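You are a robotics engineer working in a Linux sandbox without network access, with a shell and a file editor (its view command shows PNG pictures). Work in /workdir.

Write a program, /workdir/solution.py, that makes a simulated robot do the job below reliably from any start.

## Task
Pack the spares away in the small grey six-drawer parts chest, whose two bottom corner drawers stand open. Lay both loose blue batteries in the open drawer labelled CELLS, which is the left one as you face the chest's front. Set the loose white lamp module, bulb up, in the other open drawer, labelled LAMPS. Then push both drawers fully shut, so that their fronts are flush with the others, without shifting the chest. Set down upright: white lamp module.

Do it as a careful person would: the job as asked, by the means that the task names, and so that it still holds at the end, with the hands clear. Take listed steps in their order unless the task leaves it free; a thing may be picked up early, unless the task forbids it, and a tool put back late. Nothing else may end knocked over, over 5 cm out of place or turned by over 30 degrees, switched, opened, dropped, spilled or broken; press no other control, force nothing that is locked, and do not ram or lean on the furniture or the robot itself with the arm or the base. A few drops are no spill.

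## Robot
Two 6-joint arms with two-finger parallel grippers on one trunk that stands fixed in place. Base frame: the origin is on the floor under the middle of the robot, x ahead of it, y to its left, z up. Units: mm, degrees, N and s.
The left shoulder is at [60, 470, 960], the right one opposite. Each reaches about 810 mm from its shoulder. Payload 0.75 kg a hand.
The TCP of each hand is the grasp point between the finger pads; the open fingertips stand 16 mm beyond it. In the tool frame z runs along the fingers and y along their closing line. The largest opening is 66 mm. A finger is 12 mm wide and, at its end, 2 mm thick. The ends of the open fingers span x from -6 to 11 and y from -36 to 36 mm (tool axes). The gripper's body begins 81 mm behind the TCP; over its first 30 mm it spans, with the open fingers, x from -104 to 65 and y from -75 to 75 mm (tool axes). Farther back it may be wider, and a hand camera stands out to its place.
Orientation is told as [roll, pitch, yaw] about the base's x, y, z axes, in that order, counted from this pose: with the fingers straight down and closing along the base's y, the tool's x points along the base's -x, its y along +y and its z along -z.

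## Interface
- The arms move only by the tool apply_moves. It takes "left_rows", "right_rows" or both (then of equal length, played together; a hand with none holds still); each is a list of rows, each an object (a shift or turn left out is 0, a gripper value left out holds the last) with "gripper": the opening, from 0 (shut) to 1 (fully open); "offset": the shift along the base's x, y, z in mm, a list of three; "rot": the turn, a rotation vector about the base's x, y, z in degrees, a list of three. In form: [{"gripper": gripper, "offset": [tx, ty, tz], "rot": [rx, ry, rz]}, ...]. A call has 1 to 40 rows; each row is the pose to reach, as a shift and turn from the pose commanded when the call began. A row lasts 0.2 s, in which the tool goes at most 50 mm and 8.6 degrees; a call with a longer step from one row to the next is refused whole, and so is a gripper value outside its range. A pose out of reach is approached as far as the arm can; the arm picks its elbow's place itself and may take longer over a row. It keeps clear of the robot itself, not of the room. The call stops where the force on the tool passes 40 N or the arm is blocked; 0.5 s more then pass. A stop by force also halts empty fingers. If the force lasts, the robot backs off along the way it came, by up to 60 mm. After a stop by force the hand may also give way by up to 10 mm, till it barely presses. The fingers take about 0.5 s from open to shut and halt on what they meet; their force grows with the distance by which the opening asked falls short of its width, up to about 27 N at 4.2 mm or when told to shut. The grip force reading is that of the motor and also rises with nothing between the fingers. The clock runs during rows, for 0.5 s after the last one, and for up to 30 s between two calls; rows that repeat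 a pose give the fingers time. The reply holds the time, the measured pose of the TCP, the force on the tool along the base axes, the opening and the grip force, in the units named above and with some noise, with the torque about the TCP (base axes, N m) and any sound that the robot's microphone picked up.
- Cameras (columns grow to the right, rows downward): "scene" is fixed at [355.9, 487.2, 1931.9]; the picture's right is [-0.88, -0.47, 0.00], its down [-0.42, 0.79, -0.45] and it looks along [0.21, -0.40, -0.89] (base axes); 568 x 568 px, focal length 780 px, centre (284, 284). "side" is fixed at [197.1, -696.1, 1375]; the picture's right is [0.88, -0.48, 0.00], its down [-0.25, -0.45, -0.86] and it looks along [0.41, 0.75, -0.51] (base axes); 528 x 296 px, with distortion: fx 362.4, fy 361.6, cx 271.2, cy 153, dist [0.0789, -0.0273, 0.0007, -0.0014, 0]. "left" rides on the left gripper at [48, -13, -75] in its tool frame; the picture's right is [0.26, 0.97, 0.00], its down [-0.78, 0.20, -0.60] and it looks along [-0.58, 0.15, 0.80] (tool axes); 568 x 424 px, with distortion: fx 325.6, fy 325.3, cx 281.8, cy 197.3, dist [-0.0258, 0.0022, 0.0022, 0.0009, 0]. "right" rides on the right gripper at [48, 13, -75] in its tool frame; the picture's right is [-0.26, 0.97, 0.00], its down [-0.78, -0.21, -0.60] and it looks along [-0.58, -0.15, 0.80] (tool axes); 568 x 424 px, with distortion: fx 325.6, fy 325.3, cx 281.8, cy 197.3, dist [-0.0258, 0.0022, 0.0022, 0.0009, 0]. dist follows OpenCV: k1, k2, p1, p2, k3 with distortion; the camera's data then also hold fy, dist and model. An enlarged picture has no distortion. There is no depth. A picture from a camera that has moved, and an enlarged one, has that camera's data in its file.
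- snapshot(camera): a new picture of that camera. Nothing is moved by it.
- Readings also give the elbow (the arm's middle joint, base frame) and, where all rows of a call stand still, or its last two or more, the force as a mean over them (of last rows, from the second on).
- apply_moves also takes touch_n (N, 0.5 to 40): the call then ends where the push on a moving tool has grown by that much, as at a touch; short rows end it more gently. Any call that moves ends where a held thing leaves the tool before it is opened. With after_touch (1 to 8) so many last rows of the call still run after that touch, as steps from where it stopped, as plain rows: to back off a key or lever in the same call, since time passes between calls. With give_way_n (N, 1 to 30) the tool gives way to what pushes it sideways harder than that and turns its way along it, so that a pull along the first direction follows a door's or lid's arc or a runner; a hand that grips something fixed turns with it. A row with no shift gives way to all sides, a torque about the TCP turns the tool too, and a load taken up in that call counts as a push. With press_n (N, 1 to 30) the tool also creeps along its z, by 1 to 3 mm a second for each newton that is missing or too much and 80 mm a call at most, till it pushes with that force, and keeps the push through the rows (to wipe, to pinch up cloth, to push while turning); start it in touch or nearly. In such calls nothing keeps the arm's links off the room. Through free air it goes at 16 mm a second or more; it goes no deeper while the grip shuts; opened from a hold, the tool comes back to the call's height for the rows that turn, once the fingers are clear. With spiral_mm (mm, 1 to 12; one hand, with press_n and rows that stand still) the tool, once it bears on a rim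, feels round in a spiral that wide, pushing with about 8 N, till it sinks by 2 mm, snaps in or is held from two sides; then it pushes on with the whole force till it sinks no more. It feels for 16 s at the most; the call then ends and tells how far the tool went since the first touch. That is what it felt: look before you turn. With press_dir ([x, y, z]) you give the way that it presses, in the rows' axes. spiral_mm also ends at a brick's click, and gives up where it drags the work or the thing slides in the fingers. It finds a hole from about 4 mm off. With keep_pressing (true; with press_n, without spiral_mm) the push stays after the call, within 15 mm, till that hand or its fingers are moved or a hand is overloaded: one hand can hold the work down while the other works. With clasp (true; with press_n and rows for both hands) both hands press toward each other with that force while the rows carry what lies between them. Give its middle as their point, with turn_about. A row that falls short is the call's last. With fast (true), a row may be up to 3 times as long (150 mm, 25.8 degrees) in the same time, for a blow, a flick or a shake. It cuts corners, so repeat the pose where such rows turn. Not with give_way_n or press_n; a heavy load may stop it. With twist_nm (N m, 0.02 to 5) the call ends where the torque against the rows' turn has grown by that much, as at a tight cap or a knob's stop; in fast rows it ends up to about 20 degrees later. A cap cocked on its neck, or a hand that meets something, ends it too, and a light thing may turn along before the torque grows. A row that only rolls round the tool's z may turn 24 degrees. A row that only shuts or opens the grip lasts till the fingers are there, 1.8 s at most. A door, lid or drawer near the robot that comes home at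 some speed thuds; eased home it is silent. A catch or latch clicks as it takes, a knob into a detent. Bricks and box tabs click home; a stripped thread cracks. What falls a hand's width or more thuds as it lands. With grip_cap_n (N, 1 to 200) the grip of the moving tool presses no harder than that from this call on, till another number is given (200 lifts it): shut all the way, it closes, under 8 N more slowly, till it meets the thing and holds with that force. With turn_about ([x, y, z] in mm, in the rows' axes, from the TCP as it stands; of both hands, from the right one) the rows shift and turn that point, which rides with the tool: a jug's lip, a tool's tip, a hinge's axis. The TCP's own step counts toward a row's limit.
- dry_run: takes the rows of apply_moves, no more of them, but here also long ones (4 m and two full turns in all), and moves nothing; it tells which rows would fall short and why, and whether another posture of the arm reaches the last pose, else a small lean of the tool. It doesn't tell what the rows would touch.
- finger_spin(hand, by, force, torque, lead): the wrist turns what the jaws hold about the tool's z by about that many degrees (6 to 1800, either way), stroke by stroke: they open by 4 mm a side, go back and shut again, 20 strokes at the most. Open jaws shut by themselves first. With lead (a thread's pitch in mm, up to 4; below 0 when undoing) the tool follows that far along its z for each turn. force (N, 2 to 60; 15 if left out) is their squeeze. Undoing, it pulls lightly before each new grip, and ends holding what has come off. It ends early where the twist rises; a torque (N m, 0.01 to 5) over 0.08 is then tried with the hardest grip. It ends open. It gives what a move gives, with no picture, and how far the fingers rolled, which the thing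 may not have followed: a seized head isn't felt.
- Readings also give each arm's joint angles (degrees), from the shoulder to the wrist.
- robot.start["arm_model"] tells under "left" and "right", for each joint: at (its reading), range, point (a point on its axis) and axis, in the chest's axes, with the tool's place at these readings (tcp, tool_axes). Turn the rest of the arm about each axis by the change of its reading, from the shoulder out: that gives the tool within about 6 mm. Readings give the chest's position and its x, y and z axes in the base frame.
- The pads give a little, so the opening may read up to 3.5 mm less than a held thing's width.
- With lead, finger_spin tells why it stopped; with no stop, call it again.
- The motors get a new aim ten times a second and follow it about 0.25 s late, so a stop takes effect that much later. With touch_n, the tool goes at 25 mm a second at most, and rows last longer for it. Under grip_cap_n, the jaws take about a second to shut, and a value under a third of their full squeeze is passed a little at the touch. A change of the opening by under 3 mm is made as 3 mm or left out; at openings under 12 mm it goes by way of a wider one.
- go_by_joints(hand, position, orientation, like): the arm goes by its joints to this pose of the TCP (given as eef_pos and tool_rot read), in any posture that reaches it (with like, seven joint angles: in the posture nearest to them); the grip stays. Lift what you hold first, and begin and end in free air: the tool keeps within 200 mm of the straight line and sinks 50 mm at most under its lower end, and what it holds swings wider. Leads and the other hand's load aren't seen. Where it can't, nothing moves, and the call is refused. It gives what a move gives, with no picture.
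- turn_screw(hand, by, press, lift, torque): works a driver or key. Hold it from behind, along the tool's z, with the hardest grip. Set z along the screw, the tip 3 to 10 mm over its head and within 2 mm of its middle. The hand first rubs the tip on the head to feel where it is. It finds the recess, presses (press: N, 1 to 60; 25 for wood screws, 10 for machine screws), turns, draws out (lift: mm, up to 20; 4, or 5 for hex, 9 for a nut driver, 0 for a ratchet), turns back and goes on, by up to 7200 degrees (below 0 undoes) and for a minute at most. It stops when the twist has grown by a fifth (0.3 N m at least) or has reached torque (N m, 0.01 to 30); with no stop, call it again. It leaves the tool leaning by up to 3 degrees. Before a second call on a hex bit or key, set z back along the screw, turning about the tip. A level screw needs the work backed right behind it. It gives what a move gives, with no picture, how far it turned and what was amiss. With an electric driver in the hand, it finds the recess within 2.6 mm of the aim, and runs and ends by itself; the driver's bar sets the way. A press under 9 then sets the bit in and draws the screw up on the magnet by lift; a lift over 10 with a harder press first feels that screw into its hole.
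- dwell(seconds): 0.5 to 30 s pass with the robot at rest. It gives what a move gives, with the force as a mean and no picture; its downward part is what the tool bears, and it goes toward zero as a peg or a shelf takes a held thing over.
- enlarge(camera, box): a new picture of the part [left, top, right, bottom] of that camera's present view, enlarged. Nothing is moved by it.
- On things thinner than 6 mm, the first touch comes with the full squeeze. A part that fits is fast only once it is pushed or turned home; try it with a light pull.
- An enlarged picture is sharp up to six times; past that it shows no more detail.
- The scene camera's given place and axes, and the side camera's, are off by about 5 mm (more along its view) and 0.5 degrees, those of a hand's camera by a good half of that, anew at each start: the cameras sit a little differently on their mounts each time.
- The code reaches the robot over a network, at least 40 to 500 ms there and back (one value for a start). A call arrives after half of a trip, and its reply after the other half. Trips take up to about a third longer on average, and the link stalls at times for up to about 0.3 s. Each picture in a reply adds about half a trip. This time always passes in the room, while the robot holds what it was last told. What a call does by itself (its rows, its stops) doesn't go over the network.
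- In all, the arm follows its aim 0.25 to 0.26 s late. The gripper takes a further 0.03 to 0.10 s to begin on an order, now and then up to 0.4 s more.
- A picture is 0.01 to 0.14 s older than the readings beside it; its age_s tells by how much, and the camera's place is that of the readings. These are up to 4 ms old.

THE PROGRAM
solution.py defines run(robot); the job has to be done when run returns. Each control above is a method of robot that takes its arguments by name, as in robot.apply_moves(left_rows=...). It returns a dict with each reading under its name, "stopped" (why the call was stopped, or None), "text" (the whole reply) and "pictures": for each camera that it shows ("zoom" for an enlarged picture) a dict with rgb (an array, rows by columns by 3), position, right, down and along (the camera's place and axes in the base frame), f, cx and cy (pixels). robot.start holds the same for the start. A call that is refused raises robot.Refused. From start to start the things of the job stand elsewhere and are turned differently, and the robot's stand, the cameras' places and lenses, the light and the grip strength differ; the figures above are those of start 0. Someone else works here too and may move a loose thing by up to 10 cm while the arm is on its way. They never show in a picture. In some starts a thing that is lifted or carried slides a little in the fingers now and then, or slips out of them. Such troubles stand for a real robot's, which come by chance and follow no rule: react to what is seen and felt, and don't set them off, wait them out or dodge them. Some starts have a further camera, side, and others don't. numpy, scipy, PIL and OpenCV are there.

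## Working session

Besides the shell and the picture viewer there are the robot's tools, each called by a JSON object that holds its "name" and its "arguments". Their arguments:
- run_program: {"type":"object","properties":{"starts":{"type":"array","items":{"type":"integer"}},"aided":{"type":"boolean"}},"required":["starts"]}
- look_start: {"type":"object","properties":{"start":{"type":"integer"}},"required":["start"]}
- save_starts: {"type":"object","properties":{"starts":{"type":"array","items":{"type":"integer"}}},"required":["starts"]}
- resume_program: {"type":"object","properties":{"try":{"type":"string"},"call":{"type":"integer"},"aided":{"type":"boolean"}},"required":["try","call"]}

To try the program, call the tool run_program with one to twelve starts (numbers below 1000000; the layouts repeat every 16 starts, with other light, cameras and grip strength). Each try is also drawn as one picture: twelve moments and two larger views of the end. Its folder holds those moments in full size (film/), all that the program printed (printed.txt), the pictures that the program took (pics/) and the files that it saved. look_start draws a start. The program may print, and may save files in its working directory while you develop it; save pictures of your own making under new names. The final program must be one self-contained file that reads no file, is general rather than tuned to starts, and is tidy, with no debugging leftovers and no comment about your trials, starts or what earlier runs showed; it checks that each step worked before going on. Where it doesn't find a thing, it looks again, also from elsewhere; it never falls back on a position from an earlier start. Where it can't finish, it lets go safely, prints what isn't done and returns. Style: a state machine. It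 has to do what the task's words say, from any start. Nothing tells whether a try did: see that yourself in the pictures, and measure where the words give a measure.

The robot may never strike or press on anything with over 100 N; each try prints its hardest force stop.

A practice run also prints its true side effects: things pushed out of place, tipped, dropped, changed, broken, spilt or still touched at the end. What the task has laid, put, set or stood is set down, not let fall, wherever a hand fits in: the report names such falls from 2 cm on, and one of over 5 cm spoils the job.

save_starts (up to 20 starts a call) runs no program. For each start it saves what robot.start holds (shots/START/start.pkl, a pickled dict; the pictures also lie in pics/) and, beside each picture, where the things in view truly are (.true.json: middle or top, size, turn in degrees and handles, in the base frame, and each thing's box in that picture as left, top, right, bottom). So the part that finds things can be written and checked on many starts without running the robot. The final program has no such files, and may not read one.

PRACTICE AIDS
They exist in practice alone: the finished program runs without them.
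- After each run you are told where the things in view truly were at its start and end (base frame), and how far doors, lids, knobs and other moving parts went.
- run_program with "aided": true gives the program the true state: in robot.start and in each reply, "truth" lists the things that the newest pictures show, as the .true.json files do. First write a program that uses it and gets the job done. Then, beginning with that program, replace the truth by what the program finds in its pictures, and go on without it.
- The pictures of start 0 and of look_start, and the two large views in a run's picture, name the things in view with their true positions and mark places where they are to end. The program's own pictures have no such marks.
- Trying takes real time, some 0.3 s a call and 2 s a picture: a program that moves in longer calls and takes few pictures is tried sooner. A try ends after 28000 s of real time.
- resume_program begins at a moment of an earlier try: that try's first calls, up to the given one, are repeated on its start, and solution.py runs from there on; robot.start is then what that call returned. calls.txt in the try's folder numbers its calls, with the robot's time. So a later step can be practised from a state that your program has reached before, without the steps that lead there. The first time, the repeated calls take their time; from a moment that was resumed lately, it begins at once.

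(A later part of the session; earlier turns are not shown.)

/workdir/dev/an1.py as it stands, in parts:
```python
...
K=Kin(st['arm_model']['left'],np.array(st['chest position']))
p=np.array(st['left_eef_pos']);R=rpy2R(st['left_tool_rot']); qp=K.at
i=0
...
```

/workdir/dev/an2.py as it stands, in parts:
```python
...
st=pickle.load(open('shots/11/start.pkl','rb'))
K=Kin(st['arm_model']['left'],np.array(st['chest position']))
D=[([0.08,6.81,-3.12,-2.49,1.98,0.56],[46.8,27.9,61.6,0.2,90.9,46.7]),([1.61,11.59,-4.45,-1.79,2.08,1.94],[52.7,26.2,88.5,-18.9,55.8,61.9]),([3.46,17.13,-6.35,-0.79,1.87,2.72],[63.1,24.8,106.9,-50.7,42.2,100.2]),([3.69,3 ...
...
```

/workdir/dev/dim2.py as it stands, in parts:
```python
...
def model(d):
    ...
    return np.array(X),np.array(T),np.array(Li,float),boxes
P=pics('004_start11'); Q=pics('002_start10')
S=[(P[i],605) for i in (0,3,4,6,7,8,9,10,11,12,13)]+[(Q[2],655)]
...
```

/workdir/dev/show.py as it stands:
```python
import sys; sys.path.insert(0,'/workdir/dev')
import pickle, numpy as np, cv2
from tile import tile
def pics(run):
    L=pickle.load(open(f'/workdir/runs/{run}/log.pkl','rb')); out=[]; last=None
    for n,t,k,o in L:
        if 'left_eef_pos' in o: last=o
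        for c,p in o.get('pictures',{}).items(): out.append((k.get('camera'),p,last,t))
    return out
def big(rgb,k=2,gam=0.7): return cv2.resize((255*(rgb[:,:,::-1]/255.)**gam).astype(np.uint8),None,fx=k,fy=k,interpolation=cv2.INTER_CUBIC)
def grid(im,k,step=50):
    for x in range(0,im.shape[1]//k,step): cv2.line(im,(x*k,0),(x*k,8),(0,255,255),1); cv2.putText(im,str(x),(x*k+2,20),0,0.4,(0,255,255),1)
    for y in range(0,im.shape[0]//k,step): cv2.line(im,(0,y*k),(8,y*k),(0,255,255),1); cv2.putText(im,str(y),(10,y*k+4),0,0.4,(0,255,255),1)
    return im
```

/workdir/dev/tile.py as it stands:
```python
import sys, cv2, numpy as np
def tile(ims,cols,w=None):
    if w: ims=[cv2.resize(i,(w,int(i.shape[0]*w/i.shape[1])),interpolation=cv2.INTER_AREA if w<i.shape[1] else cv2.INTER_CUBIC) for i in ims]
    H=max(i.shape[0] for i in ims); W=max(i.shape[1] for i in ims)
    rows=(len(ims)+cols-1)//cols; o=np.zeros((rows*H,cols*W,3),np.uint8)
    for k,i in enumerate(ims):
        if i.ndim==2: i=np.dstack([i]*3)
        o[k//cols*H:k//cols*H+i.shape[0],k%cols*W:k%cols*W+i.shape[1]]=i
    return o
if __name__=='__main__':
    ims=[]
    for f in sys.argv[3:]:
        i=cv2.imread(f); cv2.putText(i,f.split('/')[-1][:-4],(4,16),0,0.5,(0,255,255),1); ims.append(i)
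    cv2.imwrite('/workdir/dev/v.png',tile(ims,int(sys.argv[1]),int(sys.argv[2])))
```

```bash
mkdir -p /workdir/src; cd /workdir; cat > src/a_geometry.py <<'E'
"""Pack two batteries and a lamp module into the parts chest and shut its drawers.

All planning is done in the chest's frame: the origin lies on the table under the
middle of the chest's front, x points into the chest, y to the left, z up (mm, degrees).
The cameras find things by fitting edge models of them; the same fits calibrate each
hand's camera against its fingers and each arm against the chest.
"""
from collections import namedtuple
from dataclasses import dataclass, field
from itertools import product

import cv2
import numpy as np
from scipy.spatial.transform import Rotation

# ------------------------------------------------------------------ the things

TABLE_HEIGHT = 800.0
CHEST_DEPTH, CHEST_HALF_WIDTH, CHEST_HEIGHT = 170.0, 164.0, 128.0
COLUMN_PITCH, ROW_PITCH = 108.0, 62.0
DRAWER_Y = {"CELLS": COLUMN_PITCH, "LAMPS": -COLUMN_PITCH}
DRAWER_HALF_WIDTH, DRAWER_WALL, DRAWER_LENGTH = 50.7, 2.2, 160.0
DRAWER_BOTTOM, DRAWER_FLOOR, DRAWER_RIM = 5.5, 8.0, 55.4
FRONT_TOP, FRONT_THICKNESS, FRONT_PROUD = 61.5, 3.0, 1.5
DRAWER_TRAVEL = 125.0
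LABEL_HALF_WIDTH, LABEL_BOTTOM, LABEL_TOP = 35.1, 38.4, 54.5
KNOB_LENGTH, KNOB_Z, KNOB_RADIUS = 20.0, 22.7, 7.6

CELL_RADIUS, CELL_HALF_LENGTH, CELL_BLUE_END = 7.1, 24.4, 11.5
LAMP_HALF_LENGTH, LAMP_HALF_WIDTH, LAMP_PLATE_TOP = 39.0, 11.0, 7.5
SOCKET_RADIUS, SOCKET_BOTTOM, SOCKET_TOP = 6.0, 13.0, 20.0
BULB_RADIUS, BULB_Z = 6.3, 26.5

MAX_OPENING, FINGERTIP = 66.0, 16.0

X_AXIS, Y_AXIS, Z_AXIS = np.eye(3)
FINGERS_DOWN = np.diag([-1.0, 1.0, -1.0])


# ------------------------------------------------------------------ geometry

def unit(v):
    v = np.asarray(v, float)
    return v / np.maximum(np.linalg.norm(v, axis=-1, keepdims=True), 1e-12)


def wrap(angle, period=360.0):
    return (angle + period / 2) % period - period / 2


def turn(rotvec):
    return Rotation.from_rotvec(np.asarray(rotvec, float), degrees=True).as_matrix()


def turn_of(matrix):
    return Rotation.from_matrix(matrix).as_rotvec(degrees=True)


def frame(position=(0, 0, 0), axes=np.eye(3)):
    pose = np.eye(4)
    pose[:3, :3], pose[:3, 3] = axes, position
    return pose


def flat(x, y, z, yaw):
    """A level pose."""
    return frame((x, y, z), turn(yaw * Z_AXIS))


def yaw_of(pose):
    """The heading of a pose's x axis."""
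    return np.degrees(np.arctan2(pose[1, 0], pose[0, 0]))


def inverse(pose):
    return frame(-pose[:3, :3].T @ pose[:3, 3], pose[:3, :3].T)


def carry(pose, points):
    return np.asarray(points, float) @ pose[:3, :3].T + pose[:3, 3]


def shifted(pose, shift):
    return frame(pose[:3, 3] + shift, pose[:3, :3])


def motion(step, pivot):
    """The rigid motion that turns by step[3:] about the pivot and shifts by step[:3]."""
    axes = turn(step[3:])
    return frame(pivot - axes @ pivot + step[:3], axes)


def difference(start, end):
    """Shift and rotation vector from one pose to another."""
    return np.r_[end[:3, 3] - start[:3, 3], turn_of(end[:3, :3] @ start[:3, :3].T)]


def between(start, end, longest, widest):
    """Evenly spaced poses after start, up to and including end."""
    step = difference(start, end)
    count = int(max(1, np.ceil(np.linalg.norm(step[:3]) / longest),
                    np.ceil(np.linalg.norm(step[3:]) / widest)))
    return [motion(step * k / count, start[:3, 3]) @ start for k in range(1, count + 1)]


def tool_axes(yaw, lean, roll=0.0):
    """Fingers leaning from straight down toward the heading yaw, then rolled about it."""
    return turn(yaw * Z_AXIS) @ turn(roll * X_AXIS) @ turn(-lean * Y_AXIS) @ FINGERS_DOWN


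def box(x, y, z):
    return np.sort(np.array([x, y, z], float)).T


def box_distance(points, boxes):
    """Signed distance from each point to the nearest box."""
    boxes = np.asarray(boxes)
    out = np.maximum(boxes[:, 0] - points[:, None], points[:, None] - boxes[:, 1])
    return (np.linalg.norm(np.maximum(out, 0), axis=2) + np.minimum(out.max(2), 0)).min(1)


def hidden(points, eye, boxes):
    """Which points are hidden from the eye by a box."""
    sight = eye - points
    sight[np.abs(sight) < 1e-9] = 1e-9
    result = np.zeros(len(points), bool)
    for low, high in boxes:
        a, b = (low + 0.15 - points) / sight, (high - 0.15 - points) / sight
        enter, leave = np.minimum(a, b).max(1), np.maximum(a, b).min(1)
        result |= (leave > np.maximum(enter, 0)) & (enter < 1)
    return result


def knob_box(face, y, z):
    return box((face - KNOB_LENGTH, face), (y - KNOB_RADIUS, y + KNOB_RADIUS),
               (z + KNOB_Z - KNOB_RADIUS, z + KNOB_Z + KNOB_RADIUS))


def drawer_boxes(name, out):
    y, face = DRAWER_Y[name], -out - FRONT_PROUD
    across = (y - DRAWER_HALF_WIDTH, y + DRAWER_HALF_WIDTH)
    along = (face, face + DRAWER_LENGTH)
    walls = [box(along, (edge, edge + side * DRAWER_WALL), (DRAWER_BOTTOM, DRAWER_RIM))
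             for edge, side in zip(across, (1, -1))]
    return walls + [box((face, face + FRONT_THICKNESS), across, (DRAWER_BOTTOM, FRONT_TOP)),
                    knob_box(face, y, 0)]


def chest_boxes(drawers):
    """The chest as boxes; drawers tells how far each corner drawer stands out."""
    depth, half = (0, CHEST_DEPTH), CHEST_HALF_WIDTH
    boxes = [box(depth, (-half, half), (ROW_PITCH, CHEST_HEIGHT)),
             box(depth, (-56, 56), (0, ROW_PITCH)),
             box((CHEST_DEPTH - 4, CHEST_DEPTH), (-half, half), (0, ROW_PITCH)),
             knob_box(-FRONT_PROUD, 0, 0)]
    boxes += [box(depth, (s * half, s * (half - 4)), (0, ROW_PITCH)) for s in (-1, 1)]
    boxes += [knob_box(-FRONT_PROUD, k * COLUMN_PITCH, ROW_PITCH) for k in (-1, 0, 1)]
    for name, out in drawers.items():
        boxes += drawer_boxes(name, out)
    return boxes


def finger_corners(side, opening):
    """Cross-sections of one finger in the tool frame, from the tip backward."""
    sections = [(FINGERTIP, 5.5, 0, 2.5), (-33, 23, 3.5, 26), (-52, 29, 5, 28), (-78, 20, 5, 29)]
    return np.array([[(sx * half, side * (opening / 2 + y), z)
                      for sx, y in ((-1, inner), (1, inner), (1, outer), (-1, outer))]
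                     for z, half, inner, outer in sections])


E
cat > src/b_models.py <<'E'
# ------------------------------------------------------------------ edge models

class Edges:
    """Points on a thing's edges, each with its direction and, if known, its lighter side."""

    def __init__(self, spacing):
        self.spacing = spacing
        self.rows = np.zeros((0, 3, 3))

    def add(self, points, tangents, light):
        rows = np.stack(np.broadcast_arrays(points, unit(tangents), np.asarray(light, float)), 1)
        self.rows = np.concatenate([self.rows, rows])

    def line(self, a, b, light=(0, 0, 0), density=1.0):
        a, b = np.array(a, float), np.array(b, float)
        count = max(2, round(density * np.linalg.norm(b - a) / self.spacing))
        self.add(a + np.outer((np.arange(count) + 0.5) / count, b - a), b - a, light)

    def arc(self, centre, u, v, radius, span=(0, 360), lighter=0):
        """A circle's arc from u toward v; lighter is 1 outside, -1 inside, 0 unknown."""
        count = max(4, round(np.radians(span[1] - span[0]) * radius / self.spacing))
        angle = np.radians(span[0] + (np.arange(count) + 0.5) / count * (span[1] - span[0]))
        cos, sin = np.cos(angle)[:, None], np.sin(angle)[:, None]
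        outward = cos * u + sin * v
        self.add(centre + radius * outward, cos * v - sin * u, lighter * outward)

    def panel(self, x, y, half_width, bottom, top, lighter=0):
        """A rectangle parallel to the chest's front; lighter is 1 if its inside is."""
        for s, z in ((1, bottom), (-1, top)):
            self.line((x, y - half_width, z), (x, y + half_width, z), s * lighter * Z_AXIS)
            side = y - s * half_width
            self.line((x, side, bottom), (x, side, top), s * lighter * Y_AXIS)

    def seen_from(self, eye, boxes):
        return self.rows[~hidden(self.rows[:, 0], eye, boxes)]


def add_drawer(edges, y, z, out):
    face, half = -out - FRONT_PROUD, DRAWER_HALF_WIDTH
    edges.panel(face, y, half, z + DRAWER_BOTTOM, z + FRONT_TOP, lighter=int(out < 2))
    edges.panel(face, y, LABEL_HALF_WIDTH, z + LABEL_BOTTOM, z + LABEL_TOP)
    if out >= 2:
        back = face + FRONT_THICKNESS
        edges.line((back, y - half, FRONT_TOP), (back, y + half, FRONT_TOP), -X_AXIS)
    if out >= 15:
        for s in (-1, 1):
            for wall, light in ((half, -s), (half - DRAWER_WALL, s)):
                edges.line((face + 5, y + s * wall, DRAWER_RIM), (-3, y + s * wall, DRAWER_RIM),
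                           light * Y_AXIS)


def chest_model(drawers, blockers=None):
    """The carcass, the four shut drawers and those corner drawers that are named."""
    edges = Edges(5.0)
    half, top = CHEST_HALF_WIDTH, CHEST_HEIGHT
    for x in (0, CHEST_DEPTH):
        edges.line((x, -half, top), (x, half, top))
    for y in (-half, half):
        edges.line((0, y, top), (CHEST_DEPTH, y, top))
        for x in (0, CHEST_DEPTH):
            edges.line((x, y, 0), (x, y, top))
    add_drawer(edges, 0, 0, 0)
    for k in (-1, 0, 1):
        add_drawer(edges, k * COLUMN_PITCH, ROW_PITCH, 0)
    for name, out in drawers.items():
        add_drawer(edges, DRAWER_Y[name], 0, out)
    boxes = chest_boxes(blockers or drawers)
    return lambda eye: edges.seen_from(eye, boxes)


def drawer_model(name, out):
    edges = Edges(3.0)
    add_drawer(edges, DRAWER_Y[name], 0, out)
    boxes = chest_boxes({name: out})
    return lambda eye: edges.seen_from(eye, boxes)


def cell_model(eye):
    """A battery about its middle, the grey end toward +x."""
    edges = Edges(1.2)
    distance = max(np.hypot(eye[1], eye[2]), 2 * CELL_RADIUS)
    up = unit(eye * (0, 1, 1))
    side = np.cross(X_AXIS, up)
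    limb = np.degrees(np.arccos(CELL_RADIUS / distance))
    for angle in np.radians((-limb, limb)):
        rim = CELL_RADIUS * (np.cos(angle) * up + np.sin(angle) * side)
        edges.line(rim - (CELL_HALF_LENGTH - 1) * X_AXIS, rim + (CELL_HALF_LENGTH - 1) * X_AXIS)
    edges.arc(CELL_BLUE_END * X_AXIS, up, side, CELL_RADIUS, (-0.9 * limb, 0.9 * limb))
    edges.rows[-1:, 2] = 0
    for end in (-1, 1):
        facing = eye[0] * end > CELL_HALF_LENGTH
        span = (0, 360) if facing else (-0.9 * limb, 0.9 * limb)
        edges.arc(end * CELL_HALF_LENGTH * X_AXIS, up, side, CELL_RADIUS - 0.2, span)
    return edges.rows


def lamp_outline(z):
    a, b = LAMP_HALF_LENGTH, LAMP_HALF_WIDTH
    half = [(a, -4.6), (a, 4.6), (a - 6.4, b), (6.4 - a, b)]
    return np.array([(x, y, z) for x, y in half] + [(-x, -y, z) for x, y in half])


def lamp_model(eye):
    """The lamp module about the middle of its underside."""
    edges = Edges(1.5)
    corners = lamp_outline(LAMP_PLATE_TOP)
    for a, b in zip(corners, np.roll(corners, -1, 0)):
        edges.line(a, b, density=0.6 if np.linalg.norm(b - a) > 20 else 1.2)
    for s in (-1, 1):
        for x, light in ((20.0 - 0.3, -1), (20.0 + 0.3, 1)):
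            edges.line((s * x, -7.5, LAMP_PLATE_TOP), (s * x, 7.5, LAMP_PLATE_TOP),
                       s * light * X_AXIS, density=0.7)
        edges.arc(np.array([s * 28.0, 0, LAMP_PLATE_TOP + 0.3]), X_AXIS, Y_AXIS, 4.5)
    core = box((-5.5, 5.5), (-5.5, 5.5), (0, BULB_Z + 5))
    edges.rows = edges.seen_from(eye, [core])
    sight = unit(eye - BULB_Z * Z_AXIS)
    side = unit(np.cross(Z_AXIS, sight + 1e-6 * X_AXIS))
    steep = sight[2] > 0.85
    edges.arc(BULB_Z * Z_AXIS, np.cross(sight, side), side, BULB_RADIUS,
              (0, 360) if steep else (-110, 110))
    if not steep:
        for rim in (SOCKET_RADIUS * side, -SOCKET_RADIUS * side):
            edges.line(rim + SOCKET_BOTTOM * Z_AXIS, rim + SOCKET_TOP * Z_AXIS)
    return edges.rows


def fingers_model(opening):
    """The outlines of the fingers' ends as their own camera sees them, in the tool frame."""
    edges = Edges(0.8)
    for side in (-1, 1):
        def corner(x, y, z):
            return np.array([x, side * (opening / 2 + y), z])
        edges.line(corner(-5.2, 0, FINGERTIP), corner(5.2, 0, FINGERTIP), Z_AXIS, density=2)
        edges.line(corner(-5.2, 0, FINGERTIP), corner(-5.2 - 30 * 0.33, 30 * 0.07, FINGERTIP - 30), -X_AXIS)
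        edges.line(corner(5.2, 1.0, FINGERTIP), corner(5.2 + 20 * 0.33, 1.0 + 20 * 0.5, FINGERTIP - 20), side * Y_AXIS)
    return lambda eye: edges.rows


E
cat > src/c_vision.py <<'E'
# ------------------------------------------------------------------ vision

Fit = namedtuple("Fit", "pose support count information")


class View:
    """A picture and the pose of its camera."""

    def __init__(self, picture):
        axes = np.array([picture[k] for k in ("right", "down", "along")], float).T
        self.pose = frame(picture["position"], Rotation.from_matrix(axes).as_matrix())
        self.focal = np.array([picture["f"], picture.get("fy", picture["f"])], float)
        self.centre = np.array([picture["cx"], picture["cy"]], float) - 0.5
        self.lens = np.array(picture.get("dist", np.zeros(5)), float)
        rgb = np.asarray(picture["rgb"], np.float32)
        self.size = np.array(rgb.shape[1::-1])
        self.image = np.log(cv2.GaussianBlur(rgb, (0, 0), 0.7) + 20)
        self.usable = np.zeros(rgb.shape[:2], np.uint8)
        self.usable[3:-3, 3:-3] = 1

    @property
    def eye(self):
        return self.pose[:3, 3]

    def local(self, points):
        return (np.asarray(points, float) - self.eye) @ self.pose[:3, :3]

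    def distort(self, xy):
        k1, k2, p1, p2, k3 = self.lens
        x, y = xy[..., 0], xy[..., 1]
        r = np.minimum(x * x + y * y, 3.0)
        gain = 1 + r * (k1 + r * (k2 + r * k3))
        return np.stack([x * gain + 2 * p1 * x * y + p2 * (r + 2 * x * x),
                         y * gain + p1 * (r + 2 * y * y) + 2 * p2 * x * y], -1)

    def project(self, points):
        p = self.local(points)
        return self.distort(p[..., :2] / np.maximum(p[..., 2:], 1.0)) * self.focal + self.centre

    def on_level(self, pixels, z):
        """Where the pixels' rays meet the height z."""
        seen = (np.asarray(pixels, float) - self.centre) / self.focal
        xy = seen.copy()
        for _ in range(5):
            xy += seen - self.distort(xy)
        rays = np.concatenate([xy, np.ones_like(xy[..., :1])], -1) @ self.pose[:3, :3].T
        return self.eye + rays * (z - self.eye[2]) / np.minimum(rays[..., 2:], -1e-3)

    def shows(self, pixels):
        cell = np.clip(np.rint(pixels), 0, self.size - 1).astype(int)
        return self.usable[cell[..., 1], cell[..., 0]] > 0

    def scale(self, point):
        """Pixels per millimetre at a point."""
        return self.focal[0] / max(self.local(point)[2], 20.0)

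    def block(self, points):
        """Leave out what lies behind the hull of these points."""
        points = points[self.local(points)[:, 2] > 5]
        hull = cv2.convexHull(np.clip(self.project(points), -9000, 9000).astype(np.int32))
        cv2.fillConvexPoly(self.usable, hull, 0)
        cv2.polylines(self.usable, [hull], True, 0, 9)

    def edge_offsets(self, pixels, normals, polarity, reach):
        """Offset along each normal to the likeliest edge within reach, and its weight."""
        pitch = max(0.5, reach / 16)
        steps = np.arange(-np.ceil(reach / pitch) - 3, np.ceil(reach / pitch) + 4) * pitch
        line = pixels[:, None] + steps[:, None] * normals[:, None]
        along = (normals[:, ::-1] * (1, -1))[:, None]
        profile = sum(cv2.remap(self.image, (line + k * along).astype(np.float32), None,
                                cv2.INTER_LINEAR, borderMode=cv2.BORDER_REPLICATE)
                      for k in (-1.6, 0, 1.6)) / 3
        slope = profile[:, 2:] - profile[:, :-2]
        slope = np.where(polarity[:, None] == 0, np.sqrt((slope ** 2).mean(2)),
                         slope.mean(2) * polarity[:, None])
        before, here, after = slope[:, :-2], slope[:, 1:-1], slope[:, 2:]
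        steps = steps[2:-2]
        merit = np.where((here >= before) & (here > after) & (here > 0.012),
                         here / (np.abs(here) + 0.04) * np.exp(-(steps / reach) ** 2), 0)
        pick = np.arange(len(pixels)), merit.argmax(1)
        a, b, c = before[pick], here[pick], after[pick]
        offsets = steps[pick[1]] + 0.5 * pitch * (a - c) / np.minimum(a - 2 * b + c, -1e-6)
        found = merit[pick] > 0
        return np.where(found, offsets, 0), np.where(found, b ** 2 / (b ** 2 + 0.02 ** 2), 0)


def project_edges(view, model, pose, blockers=()):
    """The model's edge points that the view shows, with pixels, normals and polarity."""
    rows = model(carry(inverse(pose), view.eye))
    points = carry(pose, rows[:, 0])
    pixels = view.project(points)
    tangent, light = (view.project(points + 0.1 * rows[:, k] @ pose[:3, :3].T) - pixels
                      for k in (1, 2))
    normals = unit(tangent)[:, ::-1] * (1, -1)
    polarity = np.sign(np.round((light * normals).sum(1), 6))
    keep = view.shows(pixels) & (view.local(points)[:, 2] > 15) & ~hidden(points, view.eye, blockers)
    return points[keep], pixels[keep], normals[keep], polarity[keep]


def edge_support(view, model, pose, blockers=()):
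    """The share of the model's visible edge points that lie on edges, and their number."""
    points, pixels, normals, polarity = project_edges(view, model, pose, blockers)
    if len(points) < 10:
        return 0.0, 0
    slack = np.clip(0.45 * view.scale(points.mean(0)), 0.9, 3.0)
    offsets, weights = view.edge_offsets(pixels, normals, polarity, 2 * slack)
    return float((weights * np.exp(-(offsets / slack) ** 4)).mean()), len(points)


def fit_edges(view, model, guess, spread, reach, pivot=None, blockers=()):
    """Move the model from its guessed pose onto the picture's edges.

    spread is the guess's uncertainty in shift and turn (about the pivot), reach how many
    pixels away the edges may lie at first.
    """
    pivot = guess[:3, 3] if pivot is None else pivot
    prior = np.diag(np.asarray(spread, float) ** -2.0)
    step, information = np.zeros(6), np.zeros((6, 6))
    for radius in np.geomspace(max(reach, 2.5), 2.0, 7):
        placed = motion(step, pivot)
        points, pixels, normals, polarity = project_edges(view, model, placed @ guess, blockers)
        if len(points) < 10:
            return Fit(guess, 0.0, 0, np.zeros((6, 6)))
        offsets, weights = view.edge_offsets(pixels, normals, polarity, radius)
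        targets = pixels + offsets[:, None] * normals
        points = carry(inverse(placed), points)
        noise = radius / 3
        for _ in range(3):
            moved = carry(motion(step, pivot), points)
            error = ((targets - view.project(moved)) * normals).sum(1)
            p = view.local(moved)
            inward = -(normals * p[:, :2]).sum(1) / p[:, 2]
            pull = (np.c_[normals, inward] * view.focal[0] / p[:, 2:]) @ view.pose[:3, :3].T
            slope = np.c_[pull, np.radians(np.cross(moved - pivot - step[:3], pull))]
            trust = weights / (1 + (error / noise) ** 2) / noise ** 2 * min(1, 40 / len(points))
            information = slope.T @ (trust[:, None] * slope)
            step += np.linalg.solve(information + prior, slope.T @ (trust * error) - prior @ step)
    pose = motion(step, pivot) @ guess
    return Fit(pose, *edge_support(view, model, pose, blockers), information)


def edge_field(image, blur):
    """Edge strength from 0 to 1 with twice the edge's angle, as two channels."""
    gx, gy = (cv2.Sobel(image, cv2.CV_32F, *d, scale=1 / 8) for d in ((1, 0), (0, 1)))
    xx, yy, xy = (gx * gx).mean(2), (gy * gy).mean(2), (gx * gy).mean(2)
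    doubled = np.dstack([xx - yy, 2 * xy]) / (xx + yy + 0.025 ** 2)[..., None]
    return cv2.GaussianBlur(doubled, (0, 0), blur)


def doubled_angle(normals):
    return np.stack([normals[:, 0] ** 2 - normals[:, 1] ** 2, 2 * normals[:, 0] * normals[:, 1]], 1)


def peaks(scores, count, apart):
    """Indices of the highest scores, no two of them near each other in the last two axes."""
    scores, found = scores.copy(), []
    for _ in range(count):
        index = np.unravel_index(scores.argmax(), scores.shape)
        found.append(index)
        scores[(...,) + tuple(slice(max(0, i - apart), i + apart + 1) for i in index[-2:])] = -np.inf
    return found


def sweep(view, model, area, level, yaws, cell, count, blockers=()):
    """The level poses within the area (x0, x1, y0, y1) where the model matches best."""
    rows = model(np.array([0, 0, 1e4]))
    rows = rows[np.abs(rows[:, 1, 2]) < 0.1]
    heights = np.round(rows[:, 0, 2])
    rim = int(np.linalg.norm(rows[:, 0, :2], axis=1).max() / cell) + 2
    xs, ys = (np.arange(a - rim * cell, b + rim * cell, cell) for a, b in (area[:2], area[2:]))
    ground = np.dstack([*np.meshgrid(xs, ys), np.zeros((len(ys), len(xs)))])
    fineness = cell * view.scale(ground.mean((0, 1)) + level * Z_AXIS)
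    image = cv2.GaussianBlur(view.image, (0, 0), max(0.1, 0.4 * (fineness - 1)))
    scores = np.zeros((len(yaws), len(ys), len(xs)), np.float32)
    for height in np.unique(heights):
        layer = rows[heights == height]
        if len(layer) < 0.05 * len(rows):
            continue
        points = ground + (level + height) * Z_AXIS
        pixels = view.project(points)
        free = ~hidden(points[::4, ::4].reshape(-1, 3), view.eye, blockers)
        free = np.kron(free.reshape(points[::4, ::4].shape[:2]), np.ones((4, 4), bool))
        usable = view.shows(pixels) & free[:len(ys), :len(xs)]
        plan = cv2.remap(image, pixels.astype(np.float32), None, cv2.INTER_LINEAR,
                         borderMode=cv2.BORDER_REPLICATE)
        strength = edge_field(plan, 0.9) * usable[..., None]
        for k, yaw in enumerate(yaws):
            axes = turn(yaw * Z_AXIS)
            spots = np.rint((layer[:, 0] @ axes.T)[:, :2] / cell).astype(int) + rim
            kernel = np.zeros((2 * rim + 1, 2 * rim + 1, 2), np.float32)
            np.add.at(kernel, (spots[:, 1], spots[:, 0]), -doubled_angle(layer[:, 1] @ axes.T))
            for c in (0, 1):
                scores[k] += cv2.filter2D(strength[..., c], -1, kernel[..., c])
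    return [flat(xs[i + rim], ys[j + rim], level, yaws[k])
            for k, j, i in peaks(scores[:, rim:-rim, rim:-rim], count, 8)]


def swings(view, model, span, count):
    """Turns of the model about the camera, up to span degrees, at which it matches best."""
    points, _, normals, _ = project_edges(view, model, np.eye(4))
    if len(points) < 10:
        return []
    strength = edge_field(view.image, 2.5) * view.usable[..., None]
    pans, rolls = np.arange(-span, span + 0.1, 0.6), np.arange(-span, span + 0.1, 1.5)
    turns = np.stack(np.meshgrid(rolls, pans, pans, indexing="ij")[::-1], -1) @ view.pose[:3, :3].T
    skip = max(1, len(points) // 250)
    rays, wanted = points[::skip] - view.eye, doubled_angle(normals[::skip])
    scores = []
    for sheet in turns:
        pixels = view.project(rays @ turn(sheet.reshape(-1, 3)).transpose(0, 2, 1) + view.eye)
        seen = cv2.remap(strength, pixels.astype(np.float32), None, cv2.INTER_LINEAR)
        scores.append((seen * wanted).sum((1, 2)).reshape(sheet.shape[:2]))
    return [motion(np.r_[0, 0, 0, turns[index]], view.eye)
            for index in peaks(np.array(scores), count, 1)]


def blue_spots(view, level, blockers=()):
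    """Rough level poses of the battery-sized blue patches in a view."""
    blueness = view.image[..., 2] - view.image[..., 0]
    blueness -= np.median(blueness)
    mask = ((blueness > 0.4) & (view.usable > 0)).astype(np.uint8)
    size = int(np.clip(4 * view.scale(view.on_level(view.size / 2, level)), 3, 15))
    joined = cv2.morphologyEx(mask, cv2.MORPH_CLOSE, np.ones((size, size), np.uint8))
    count, labels = cv2.connectedComponents(joined)
    poses = []
    for label in range(1, count):
        rows, columns = np.nonzero(labels == label)
        if len(rows) < 12 or blueness[rows, columns].max() < 0.6:
            continue
        points = view.on_level(np.c_[columns, rows], level)
        middle = points.mean(0)
        variance, axes = np.linalg.eigh(np.cov(points[:, :2].T))
        width, length = np.sqrt(12 * np.maximum(variance, 0))
        if width > 3.5 and 10 < length < 95 and not hidden(middle[None], view.eye, blockers)[0]:
            poses.append(flat(*middle, np.degrees(np.arctan2(axes[1, 1], axes[0, 1]))))
    return poses


E
cat > dev/lib.py <<'E'
import sys, glob, pickle, json, time
sys.path.insert(0,'/workdir/dev')
for f in sorted(glob.glob('/workdir/src/*.py')): exec(compile(open(f).read(),f,'exec'))
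from show import pics, big
from tile import tile
np.set_printoptions(precision=2,suppress=True,linewidth=170)
def overlay(rgb,view,model,pose,k=1,blockers=(),im=None):
    if im is None: im=big(rgb,k)
    p,px,n,pol=project_edges(view,model,pose,blockers)
    if len(p)==0: return im
    slack=np.clip(0.45*view.scale(p.mean(0)),0.9,3.0)
    off,w=view.edge_offsets(px,n,pol,2*slack)
    for q,o,ww in zip(px,off,w): cv2.circle(im,tuple(np.round((q+.5)*k-.5).astype(int)),1,(0,255,0) if ww>0.4 and abs(o)<slack else (0,0,255),-1)
    return im
def read_pose(o,h): return frame(o[h+'_eef_pos'],Rotation.from_euler('xyz',o[h+'_tool_rot'],degrees=True).as_matrix()@FINGERS_DOWN)
def truth(i):
    th={}
    for f in glob.glob(f'/workdir/shots/{i}/pics/*.true.json'):
        for t in json.load(open(f))['things']: th[(t['name'],tuple(t.get('centre',t.get('top'))))]=t
    th=list(th.values()); d=[t for t in th if t['name']=='cells drawer'][0]['centre']
    return np.array([d[0]+40,d[1]-108,800.]),th
E
cat > dev/dim3.py <<'E'
exec(open('/workdir/dev/lib.py').read())
from scipy.optimize import least_squares
def bundle(items,make,d0,names,spread,sd=2,rs=(6,4,3,3,2.5,2.5)):
    d=np.array(d0,float); xs=np.zeros((len(items),6))
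    for r in rs:
        M=[]
        for (v,T,a),x in zip(items,xs):
            pose=motion(x,T[:3,3])@T; eye=carry(inverse(pose),v.eye); rows=make(d,a,eye)
            pts=carry(pose,rows[:,0]); px=v.project(pts); t,l=(v.project(pts+.1*rows[:,k]@pose[:3,:3].T)-px for k in (1,2)); n=unit(t)[:,::-1]*(1,-1); pol=np.sign(np.round((l*n).sum(1),6))
            off,w=v.edge_offsets(px,n,pol,r); M.append((eye,px+off[:,None]*n,n,w*v.shows(px)))
        def res(z):
            o=[]
            for (v,T,a),x,(eye,u,n,w) in zip(items,z[len(d):].reshape(-1,6),M):
                o+=[w*((v.project(carry(motion(x,T[:3,3])@T,make(z[:len(d)],a,eye)[:,0]))-u)*n).sum(1)/.7,x/spread]
            return np.concatenate(o+[(z[:len(d)]-d0)/sd])
        z=least_squares(res,np.r_[d,xs.ravel()],loss='cauchy',max_nfev=6).x; d=z[:len(d)]; xs=z[len(d):].reshape(-1,6)
    print(dict(zip(names,d.round(3).tolist()))); return d,[motion(x,T[:3,3])@T for (v,T,a),x in zip(items,xs)]
class E2(Edges):
    def ln(s,a,b,n,light=(0,0,0)):
        a,b=np.array(a,float),np.array(b,float); s.add(a+np.outer((np.arange(n)+.5)/n,b-a),b-a,light)
    def ar(s,c,u,v,r,n,span=(0,360)):
        an=np.radians(span[0]+(np.arange(n)+.5)/n*(span[1]-span[0])); co,si=np.cos(an)[:,None],np.sin(an)[:,None]; s.add(np.array(c)+r*(co*u+si*v),co*v-si*u,np.zeros(3))
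if __name__=='__main__':
    P5=pics('005_start2'); P2=pics('002_start10'); P4=pics('004_start11')
    ims=[]
    # lamp
    items=[];rg=[]
    for c,p,o,t in [x for x in P5 if x[3]=='lamp' and 'dist' not in x[1]]+[P2[0],P2[4]]:
        v=View(p); ctr=(560,-363) if t=='lamp' else (629,-328)
        t0=time.time(); C=sweep(v,lamp_model,(ctr[0]-40,ctr[0]+40,ctr[1]-40,ctr[1]+40),800,np.arange(0,180,7.5),1.5,3)
        F=max([fit_edges(v,lamp_model,shifted(g,(0,0,0)),(8,8,8,3,3,8),4*v.scale(g[:3,3])) for g in C],key=lambda f:f.support)
        F=fit_edges(v,lamp_model,F.pose,(8,8,8,3,3,8),2*v.scale(F.pose[:3,3]))
        print(F.pose[:3,3],yaw_of(F.pose).round(1),round(F.support,2),F.count,round(time.time()-t0,2)); items.append((v,F.pose,None)); rg.append(p['rgb'])
    def lamp(d,a,eye):
        W,cx,cy,h,lx,lw,sx,sr,sz,br,bz,kr,cr,cz,hl=d; e=E2(1); L=39
        half=[(L,-cy),(L,cy),(cx,W),(-cx,W)]; C=np.array([(x,y,h) for x,y in half]+[(-x,-y,h) for x,y in half])
        for k,(p,q) in enumerate(zip(C,np.roll(C,-1,0))): e.ln(p,q,20 if k%4==2 else 6)
        for s in (-1,1):
            for l in (-1,1): e.ln((s*(lx+l*lw),-7,hl),(s*(lx+l*lw),7,hl),8,s*l*X_AXIS)
            e.ar((s*sx,0,sz),X_AXIS,Y_AXIS,sr,16)
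        sight=unit(eye-26*Z_AXIS); side=unit(np.cross(Z_AXIS,sight)); e.ar((0,0,bz),np.cross(sight,side),side,br,20,(-110,110))
        e.ar((0,0,cz),np.cross(side,Z_AXIS),side,cr,16,(-100,100))
        if sight[2]<.85:
            for s in (-1,1): e.ln(s*kr*side+14*Z_AXIS,s*kr*side+18*Z_AXIS,6)
        return e.rows
    d,Ts=bundle(items,lamp,[11,32.6,4.6,7,20,.3,28,4.5,7.8,6.3,26.5,6,8,12,7.5],'W cx cy h lx lw sx sr sz br bz kr cr cz hl'.split(),np.array([9,9,9,9,9,9.]),rs=(8,6,5,4,3,3,2.5))
    for (v,_,_),T,r in zip(items,Ts,rg): ims.append(overlay(r,v,lambda eye:lamp(d,None,eye),T)[:424]); print(T[:3,3],end=' ')
    cv2.imwrite('dev/v.png',tile(ims[:6],3))
E
time python3 dev/dim3.py
```

```text
[ 561.62 -366.85  798.22] 131.5 0.71 166 0.18
[ 560.19 -361.39  798.31] 132.4 0.7 168 0.17
[ 561.14 -366.22  801.31] 131.6 0.8 142 0.17
[ 564.55 -365.28  799.02] 131.0 0.79 186 0.17
[ 561.4  -365.83  805.41] 133.8 0.7 179 0.17
[ 626.22 -346.47  800.08] 112.7 0.79 186 0.16
[ 627.75 -327.41  794.35] 113.8 0.75 180 0.16
{'W': 11.028, 'cx': 32.921, 'cy': 4.917, 'h': 6.896, 'lx': 21.557, 'lw': 0.244, 'sx': 28.227, 'sr': 4.393, 'sz': 7.804, 'br': 6.286, 'bz': 26.778, 'kr': 5.848, 'cr': 8.018, 'cz': 11.392, 'hl': 7.427}
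[ 562.24 -366.88  797.64] [ 561.73 -360.41  797.91] [ 562.34 -367.45  800.74] [ 564.66 -365.38  798.59] [ 561.27 -371.25  798.06] [ 626.71 -347.11  797.1 ] [ 628.16 -327.45  793.97] 
real	0m9.452s
user	0m11.767s
sys	0m0.179s
```

View /workdir/dev/v.png

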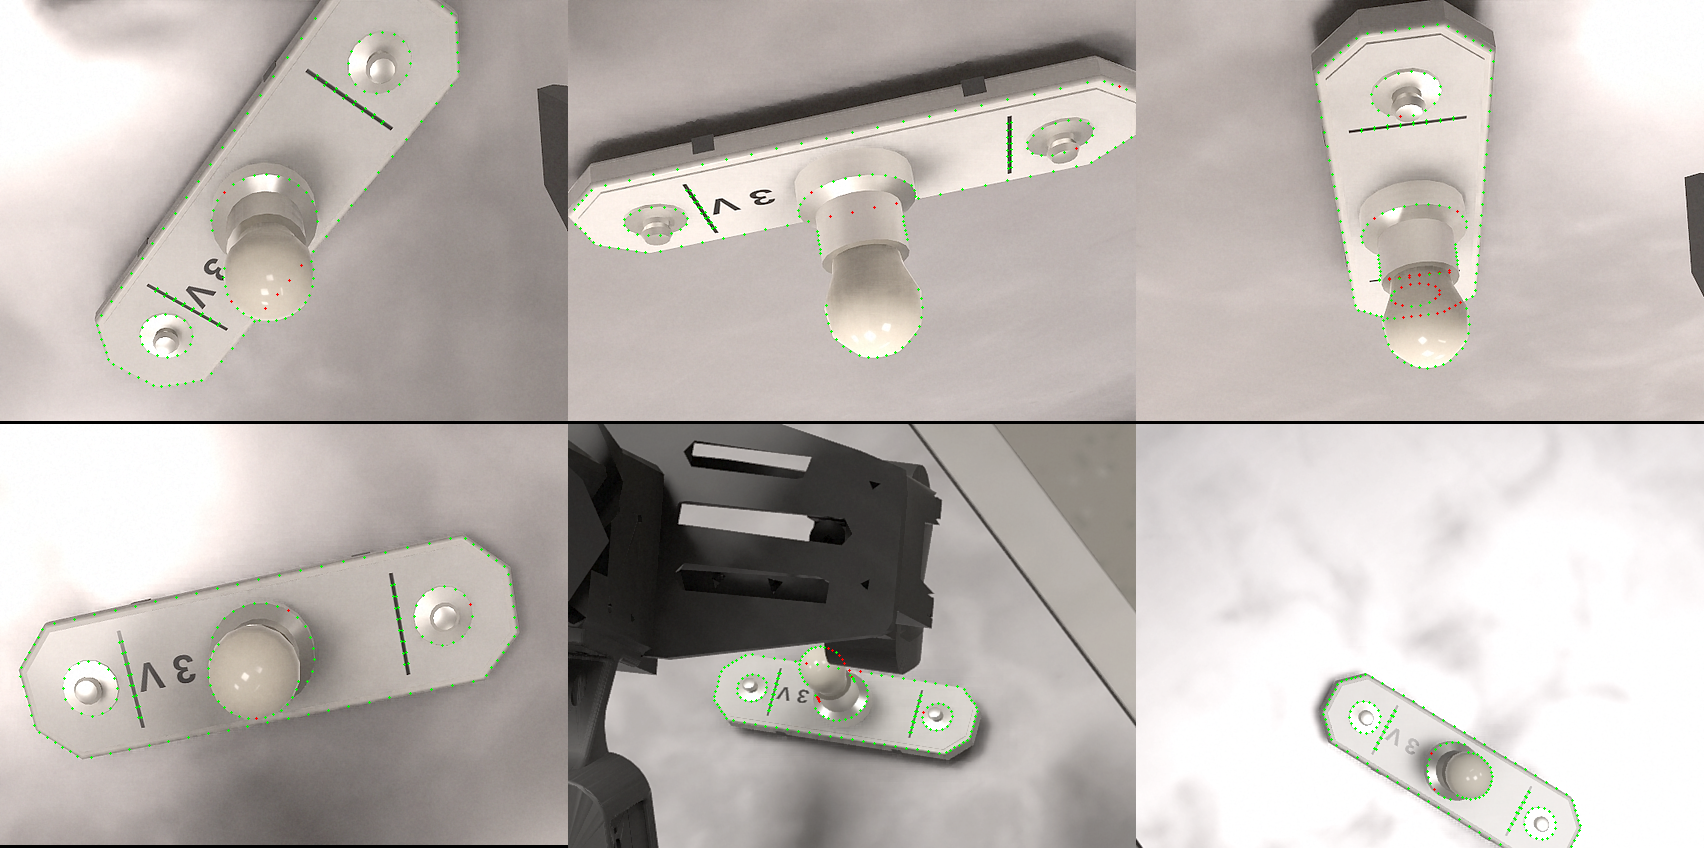

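```bash
cd /workdir; python3 - <<'E'
import re
s=open('src/a_geometry.py').read()
s=s.replace("LAMP_PLATE_TOP = 39.0, 11.0, 7.5","LAMP_PLATE_TOP = 39.0, 11.0, 7.0").replace("SOCKET_TOP = 6.0, 13.0, 20.0","SOCKET_TOP = 5.9, 13.0, 19.0").replace("6.3, 26.5","6.3, 26.8")
open('src/a_geometry.py','w').write(s)
s=open('src/b_models.py').read()
s=s.replace("half = [(a, -4.6), (a, 4.6), (a - 6.4, b), (6.4 - a, b)]","half = [(a, -4.9), (a, 4.9), (a - 6.1, b), (6.1 - a, b)]")
s=s.replace("""((20.0 - 0.3, -1), (20.0 + 0.3, 1)):
            edges.line((s * x, -7.5, LAMP_PLATE_TOP), (s * x, 7.5, LAMP_PLATE_TOP),
                       s * light * X_AXIS, density=0.7)
        edges.arc(np.array([s * 28.0, 0, LAMP_PLATE_TOP + 0.3]), X_AXIS, Y_AXIS, 4.5)""","""((21.3, -1), (21.8, 1)):
            edges.line((s * x, -7.5, 7.4), (s * x, 7.5, 7.4), s * light * X_AXIS, density=0.7)
        edges.arc(np.array([s * 28.2, 0, 7.45]), X_AXIS, Y_AXIS, 4.4)""")
s=s.replace("    edges.rows[-1:, 2] = 0\n","")
open('src/b_models.py','w').write(s)
E
cat > dev/dim4.py <<'E'
__name__='x'; exec(open('/workdir/dev/dim3.py').read())
P5=pics('005_start2'); P2=pics('002_start10'); P4=pics('004_start11')
items=[];rg=[];ims=[]
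for c,p,o,t in [x for x in P5 if x[3] in('bat',) and 'dist' not in x[1]]+[P2[1],P4[14],P4[15],P4[10]]+[x for x in P5 if x[3]=='finger'][:1]:
    v=View(p)
    for g in blue_spots(v,807):
        if g[0,3]>800: continue
        F=max([fit_edges(v,cell_model,g@flat(0,0,0,a)@flat(6,0,0,b),(8,8,8,3,3,15),4*v.scale(g[:3,3])) for a in (0,180) for b in (-15,0,15)],key=lambda f:f.support)
        F=fit_edges(v,cell_model,F.pose,(8,8,8,3,3,8),2*v.scale(F.pose[:3,3]))
        print(F.pose[:3,3],yaw_of(F.pose).round(1),round(F.support,2),F.count)
        if F.support>.6: items.append((v,F.pose,None)); rg.append(p['rgb'])
def cell(d,a,eye):
    bl,Lp,Lm,rp,rm=d; R=7.0; e=E2(1); dist=np.hypot(eye[1],eye[2]); up=unit(eye*(0,1,1)); side=np.cross(X_AXIS,up); limb=np.degrees(np.arccos(R/dist))
    for an in np.radians((-limb,limb)):
        rim=R*(np.cos(an)*up+np.sin(an)*side); e.ln(rim-23*X_AXIS,rim+23*X_AXIS,30)
    e.ar(bl*X_AXIS,up,side,R,14,(-.9*limb,.9*limb))
    for s,L,r in((1,Lp,rp),(-1,Lm,rm)):
        facing=eye[0]*s>24
        e.ar(s*L*X_AXIS,up,side,r,14,(100,260) if facing else (-.9*limb,.9*limb))
    return e.rows
d,Ts=bundle(items,cell,[11.5,24.4,24.4,6.9,6.9],'bl Lp Lm rp rm'.split(),np.array([5,5,5,3,3,9.]),rs=(5,4,3,3,2.5))
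for (v,_,_),T,r in zip(items,Ts,rg):
    u=v.project(T[:3,3]); h=int(v.scale(T[:3,3])*32); k=max(1,int(round(140/h))); im=overlay(r,v,lambda eye:cell(d,None,eye),T,k); u=(u*k).astype(int); h*=k
    ims.append(cv2.resize(im[max(0,u[1]-h):u[1]+h,max(0,u[0]-h):u[0]+h],(280,280)))
# fingers
items=[];rg=[]
for (c,p,o,t) in [x for x in P5 if x[3]=='finger']+[P2[3],P4[14],P4[15],P4[16],P4[17]]:
    v=View(p); v.pose=inverse(read_pose(o,c))@v.pose; w=o[c+'_gripper_width']
    F=max([fit_edges(v,fingers_model(w),frame(s),(3,3,3,.3,.3,.3),6*v.scale(np.zeros(3)),pivot=v.eye) for s in [(0,0,0),(0,4,0),(0,-4,0),(3,0,0),(-3,0,0)]],key=lambda f:f.support)
    items.append((v,F.pose,w)); rg.append(p['rgb'])
def fing(d,w,eye):
    hx,sx,sy,ox,oy,t,g=d; e=E2(1)
    for side in (-1,1):
        c=lambda x,y,z: np.array([x,side*(w/2+y+g),z])
        e.ln(c(-hx,0,16),c(hx,0,16),16,Z_AXIS); e.ln(c(-hx,0,16),c(-hx-30*sx,30*sy,-14),24,-X_AXIS); e.ln(c(hx,t,16),c(hx+20*ox,t+20*oy,-4),20,side*Y_AXIS)
    return e.rows
d,Ts=bundle(items,fing,[5.2,.33,.07,.33,.5,1,0],'hx sx sy ox oy t g'.split(),np.array([3,3,3,.3,.3,.3]),sd=np.array([1,.1,.1,.02,.1,1,1]),rs=(14,10,6,4,3,3,2.5))
for (v,_,w),T,r in zip(items,Ts,rg): print(w,difference(np.eye(4),T))
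im2=[overlay(r,v,lambda eye:fing(d,w,eye),T)[:421] for (v,_,w),T,r in zip(items,Ts,rg)]
cv2.imwrite('dev/v.png',tile([tile(ims[:6],6),tile([im2[i] for i in (0,2,4)],3)],1)[:,:1704])
E
time python3 dev/dim4.py
```

```text
[587.32 372.06 810.42] -14.8 0.76 126
[708.79 350.44 803.61] 101.7 0.88 147
[648.76 300.   795.76] -154.4 0.85 147
[577.41 246.27 801.28] -131.7 0.84 146
[645.09 322.75 793.24] -120.0 0.77 146
[597.26 257.1  806.07] -41.0 0.3 64
[644.47 322.25 796.2 ] -120.3 0.76 146
[597.44 263.02 800.47] -132.5 0.7 146
[658.28 337.54 806.9 ] -120.1 0.73 146
[577.44 373.21 807.85] 166.2 0.87 134
{'bl': 11.376, 'Lp': 24.345, 'Lm': 24.124, 'rp': 7.059, 'rm': 7.169}
{'hx': 5.081, 'sx': 0.363, 'sy': 0.1, 'ox': 0.165, 'oy': 0.555, 't': 1.252, 'g': -0.096}
66.0 [ 4.78 -1.48 -1.09 -0.   -0.36  0.1 ]
40.0 [ 4.82 -1.25 -0.93  0.13 -0.15 -0.01]
20.0 [ 4.73 -1.34 -1.08 -0.1   0.05 -0.17]
66.0 [ 1.65 -0.57  0.97  0.27 -0.46 -0.03]
40.0 [ 1.62 -0.53  0.86 -0.08 -0.24 -0.1 ]
20.0 [ 1.83 -0.29  0.01 -0.14  0.09  0.32]
66.0 [ 2.19  0.52  3.16  0.19 -0.23 -0.17]
66.0 [ 6.07 -6.71 -4.55 -0.17 -0.09  0.27]
66.0 [ 6.39 -6.13 -4.58 -0.26 -0.16  0.2 ]
40.0 [ 6.02 -6.56 -4.52 -0.1  -0.23  0.08]
20.0 [ 5.72 -6.51 -5.    0.17  0.07 -0.08]
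real	0m8.347s
user	0m12.277s
sys	0m0.127s
```

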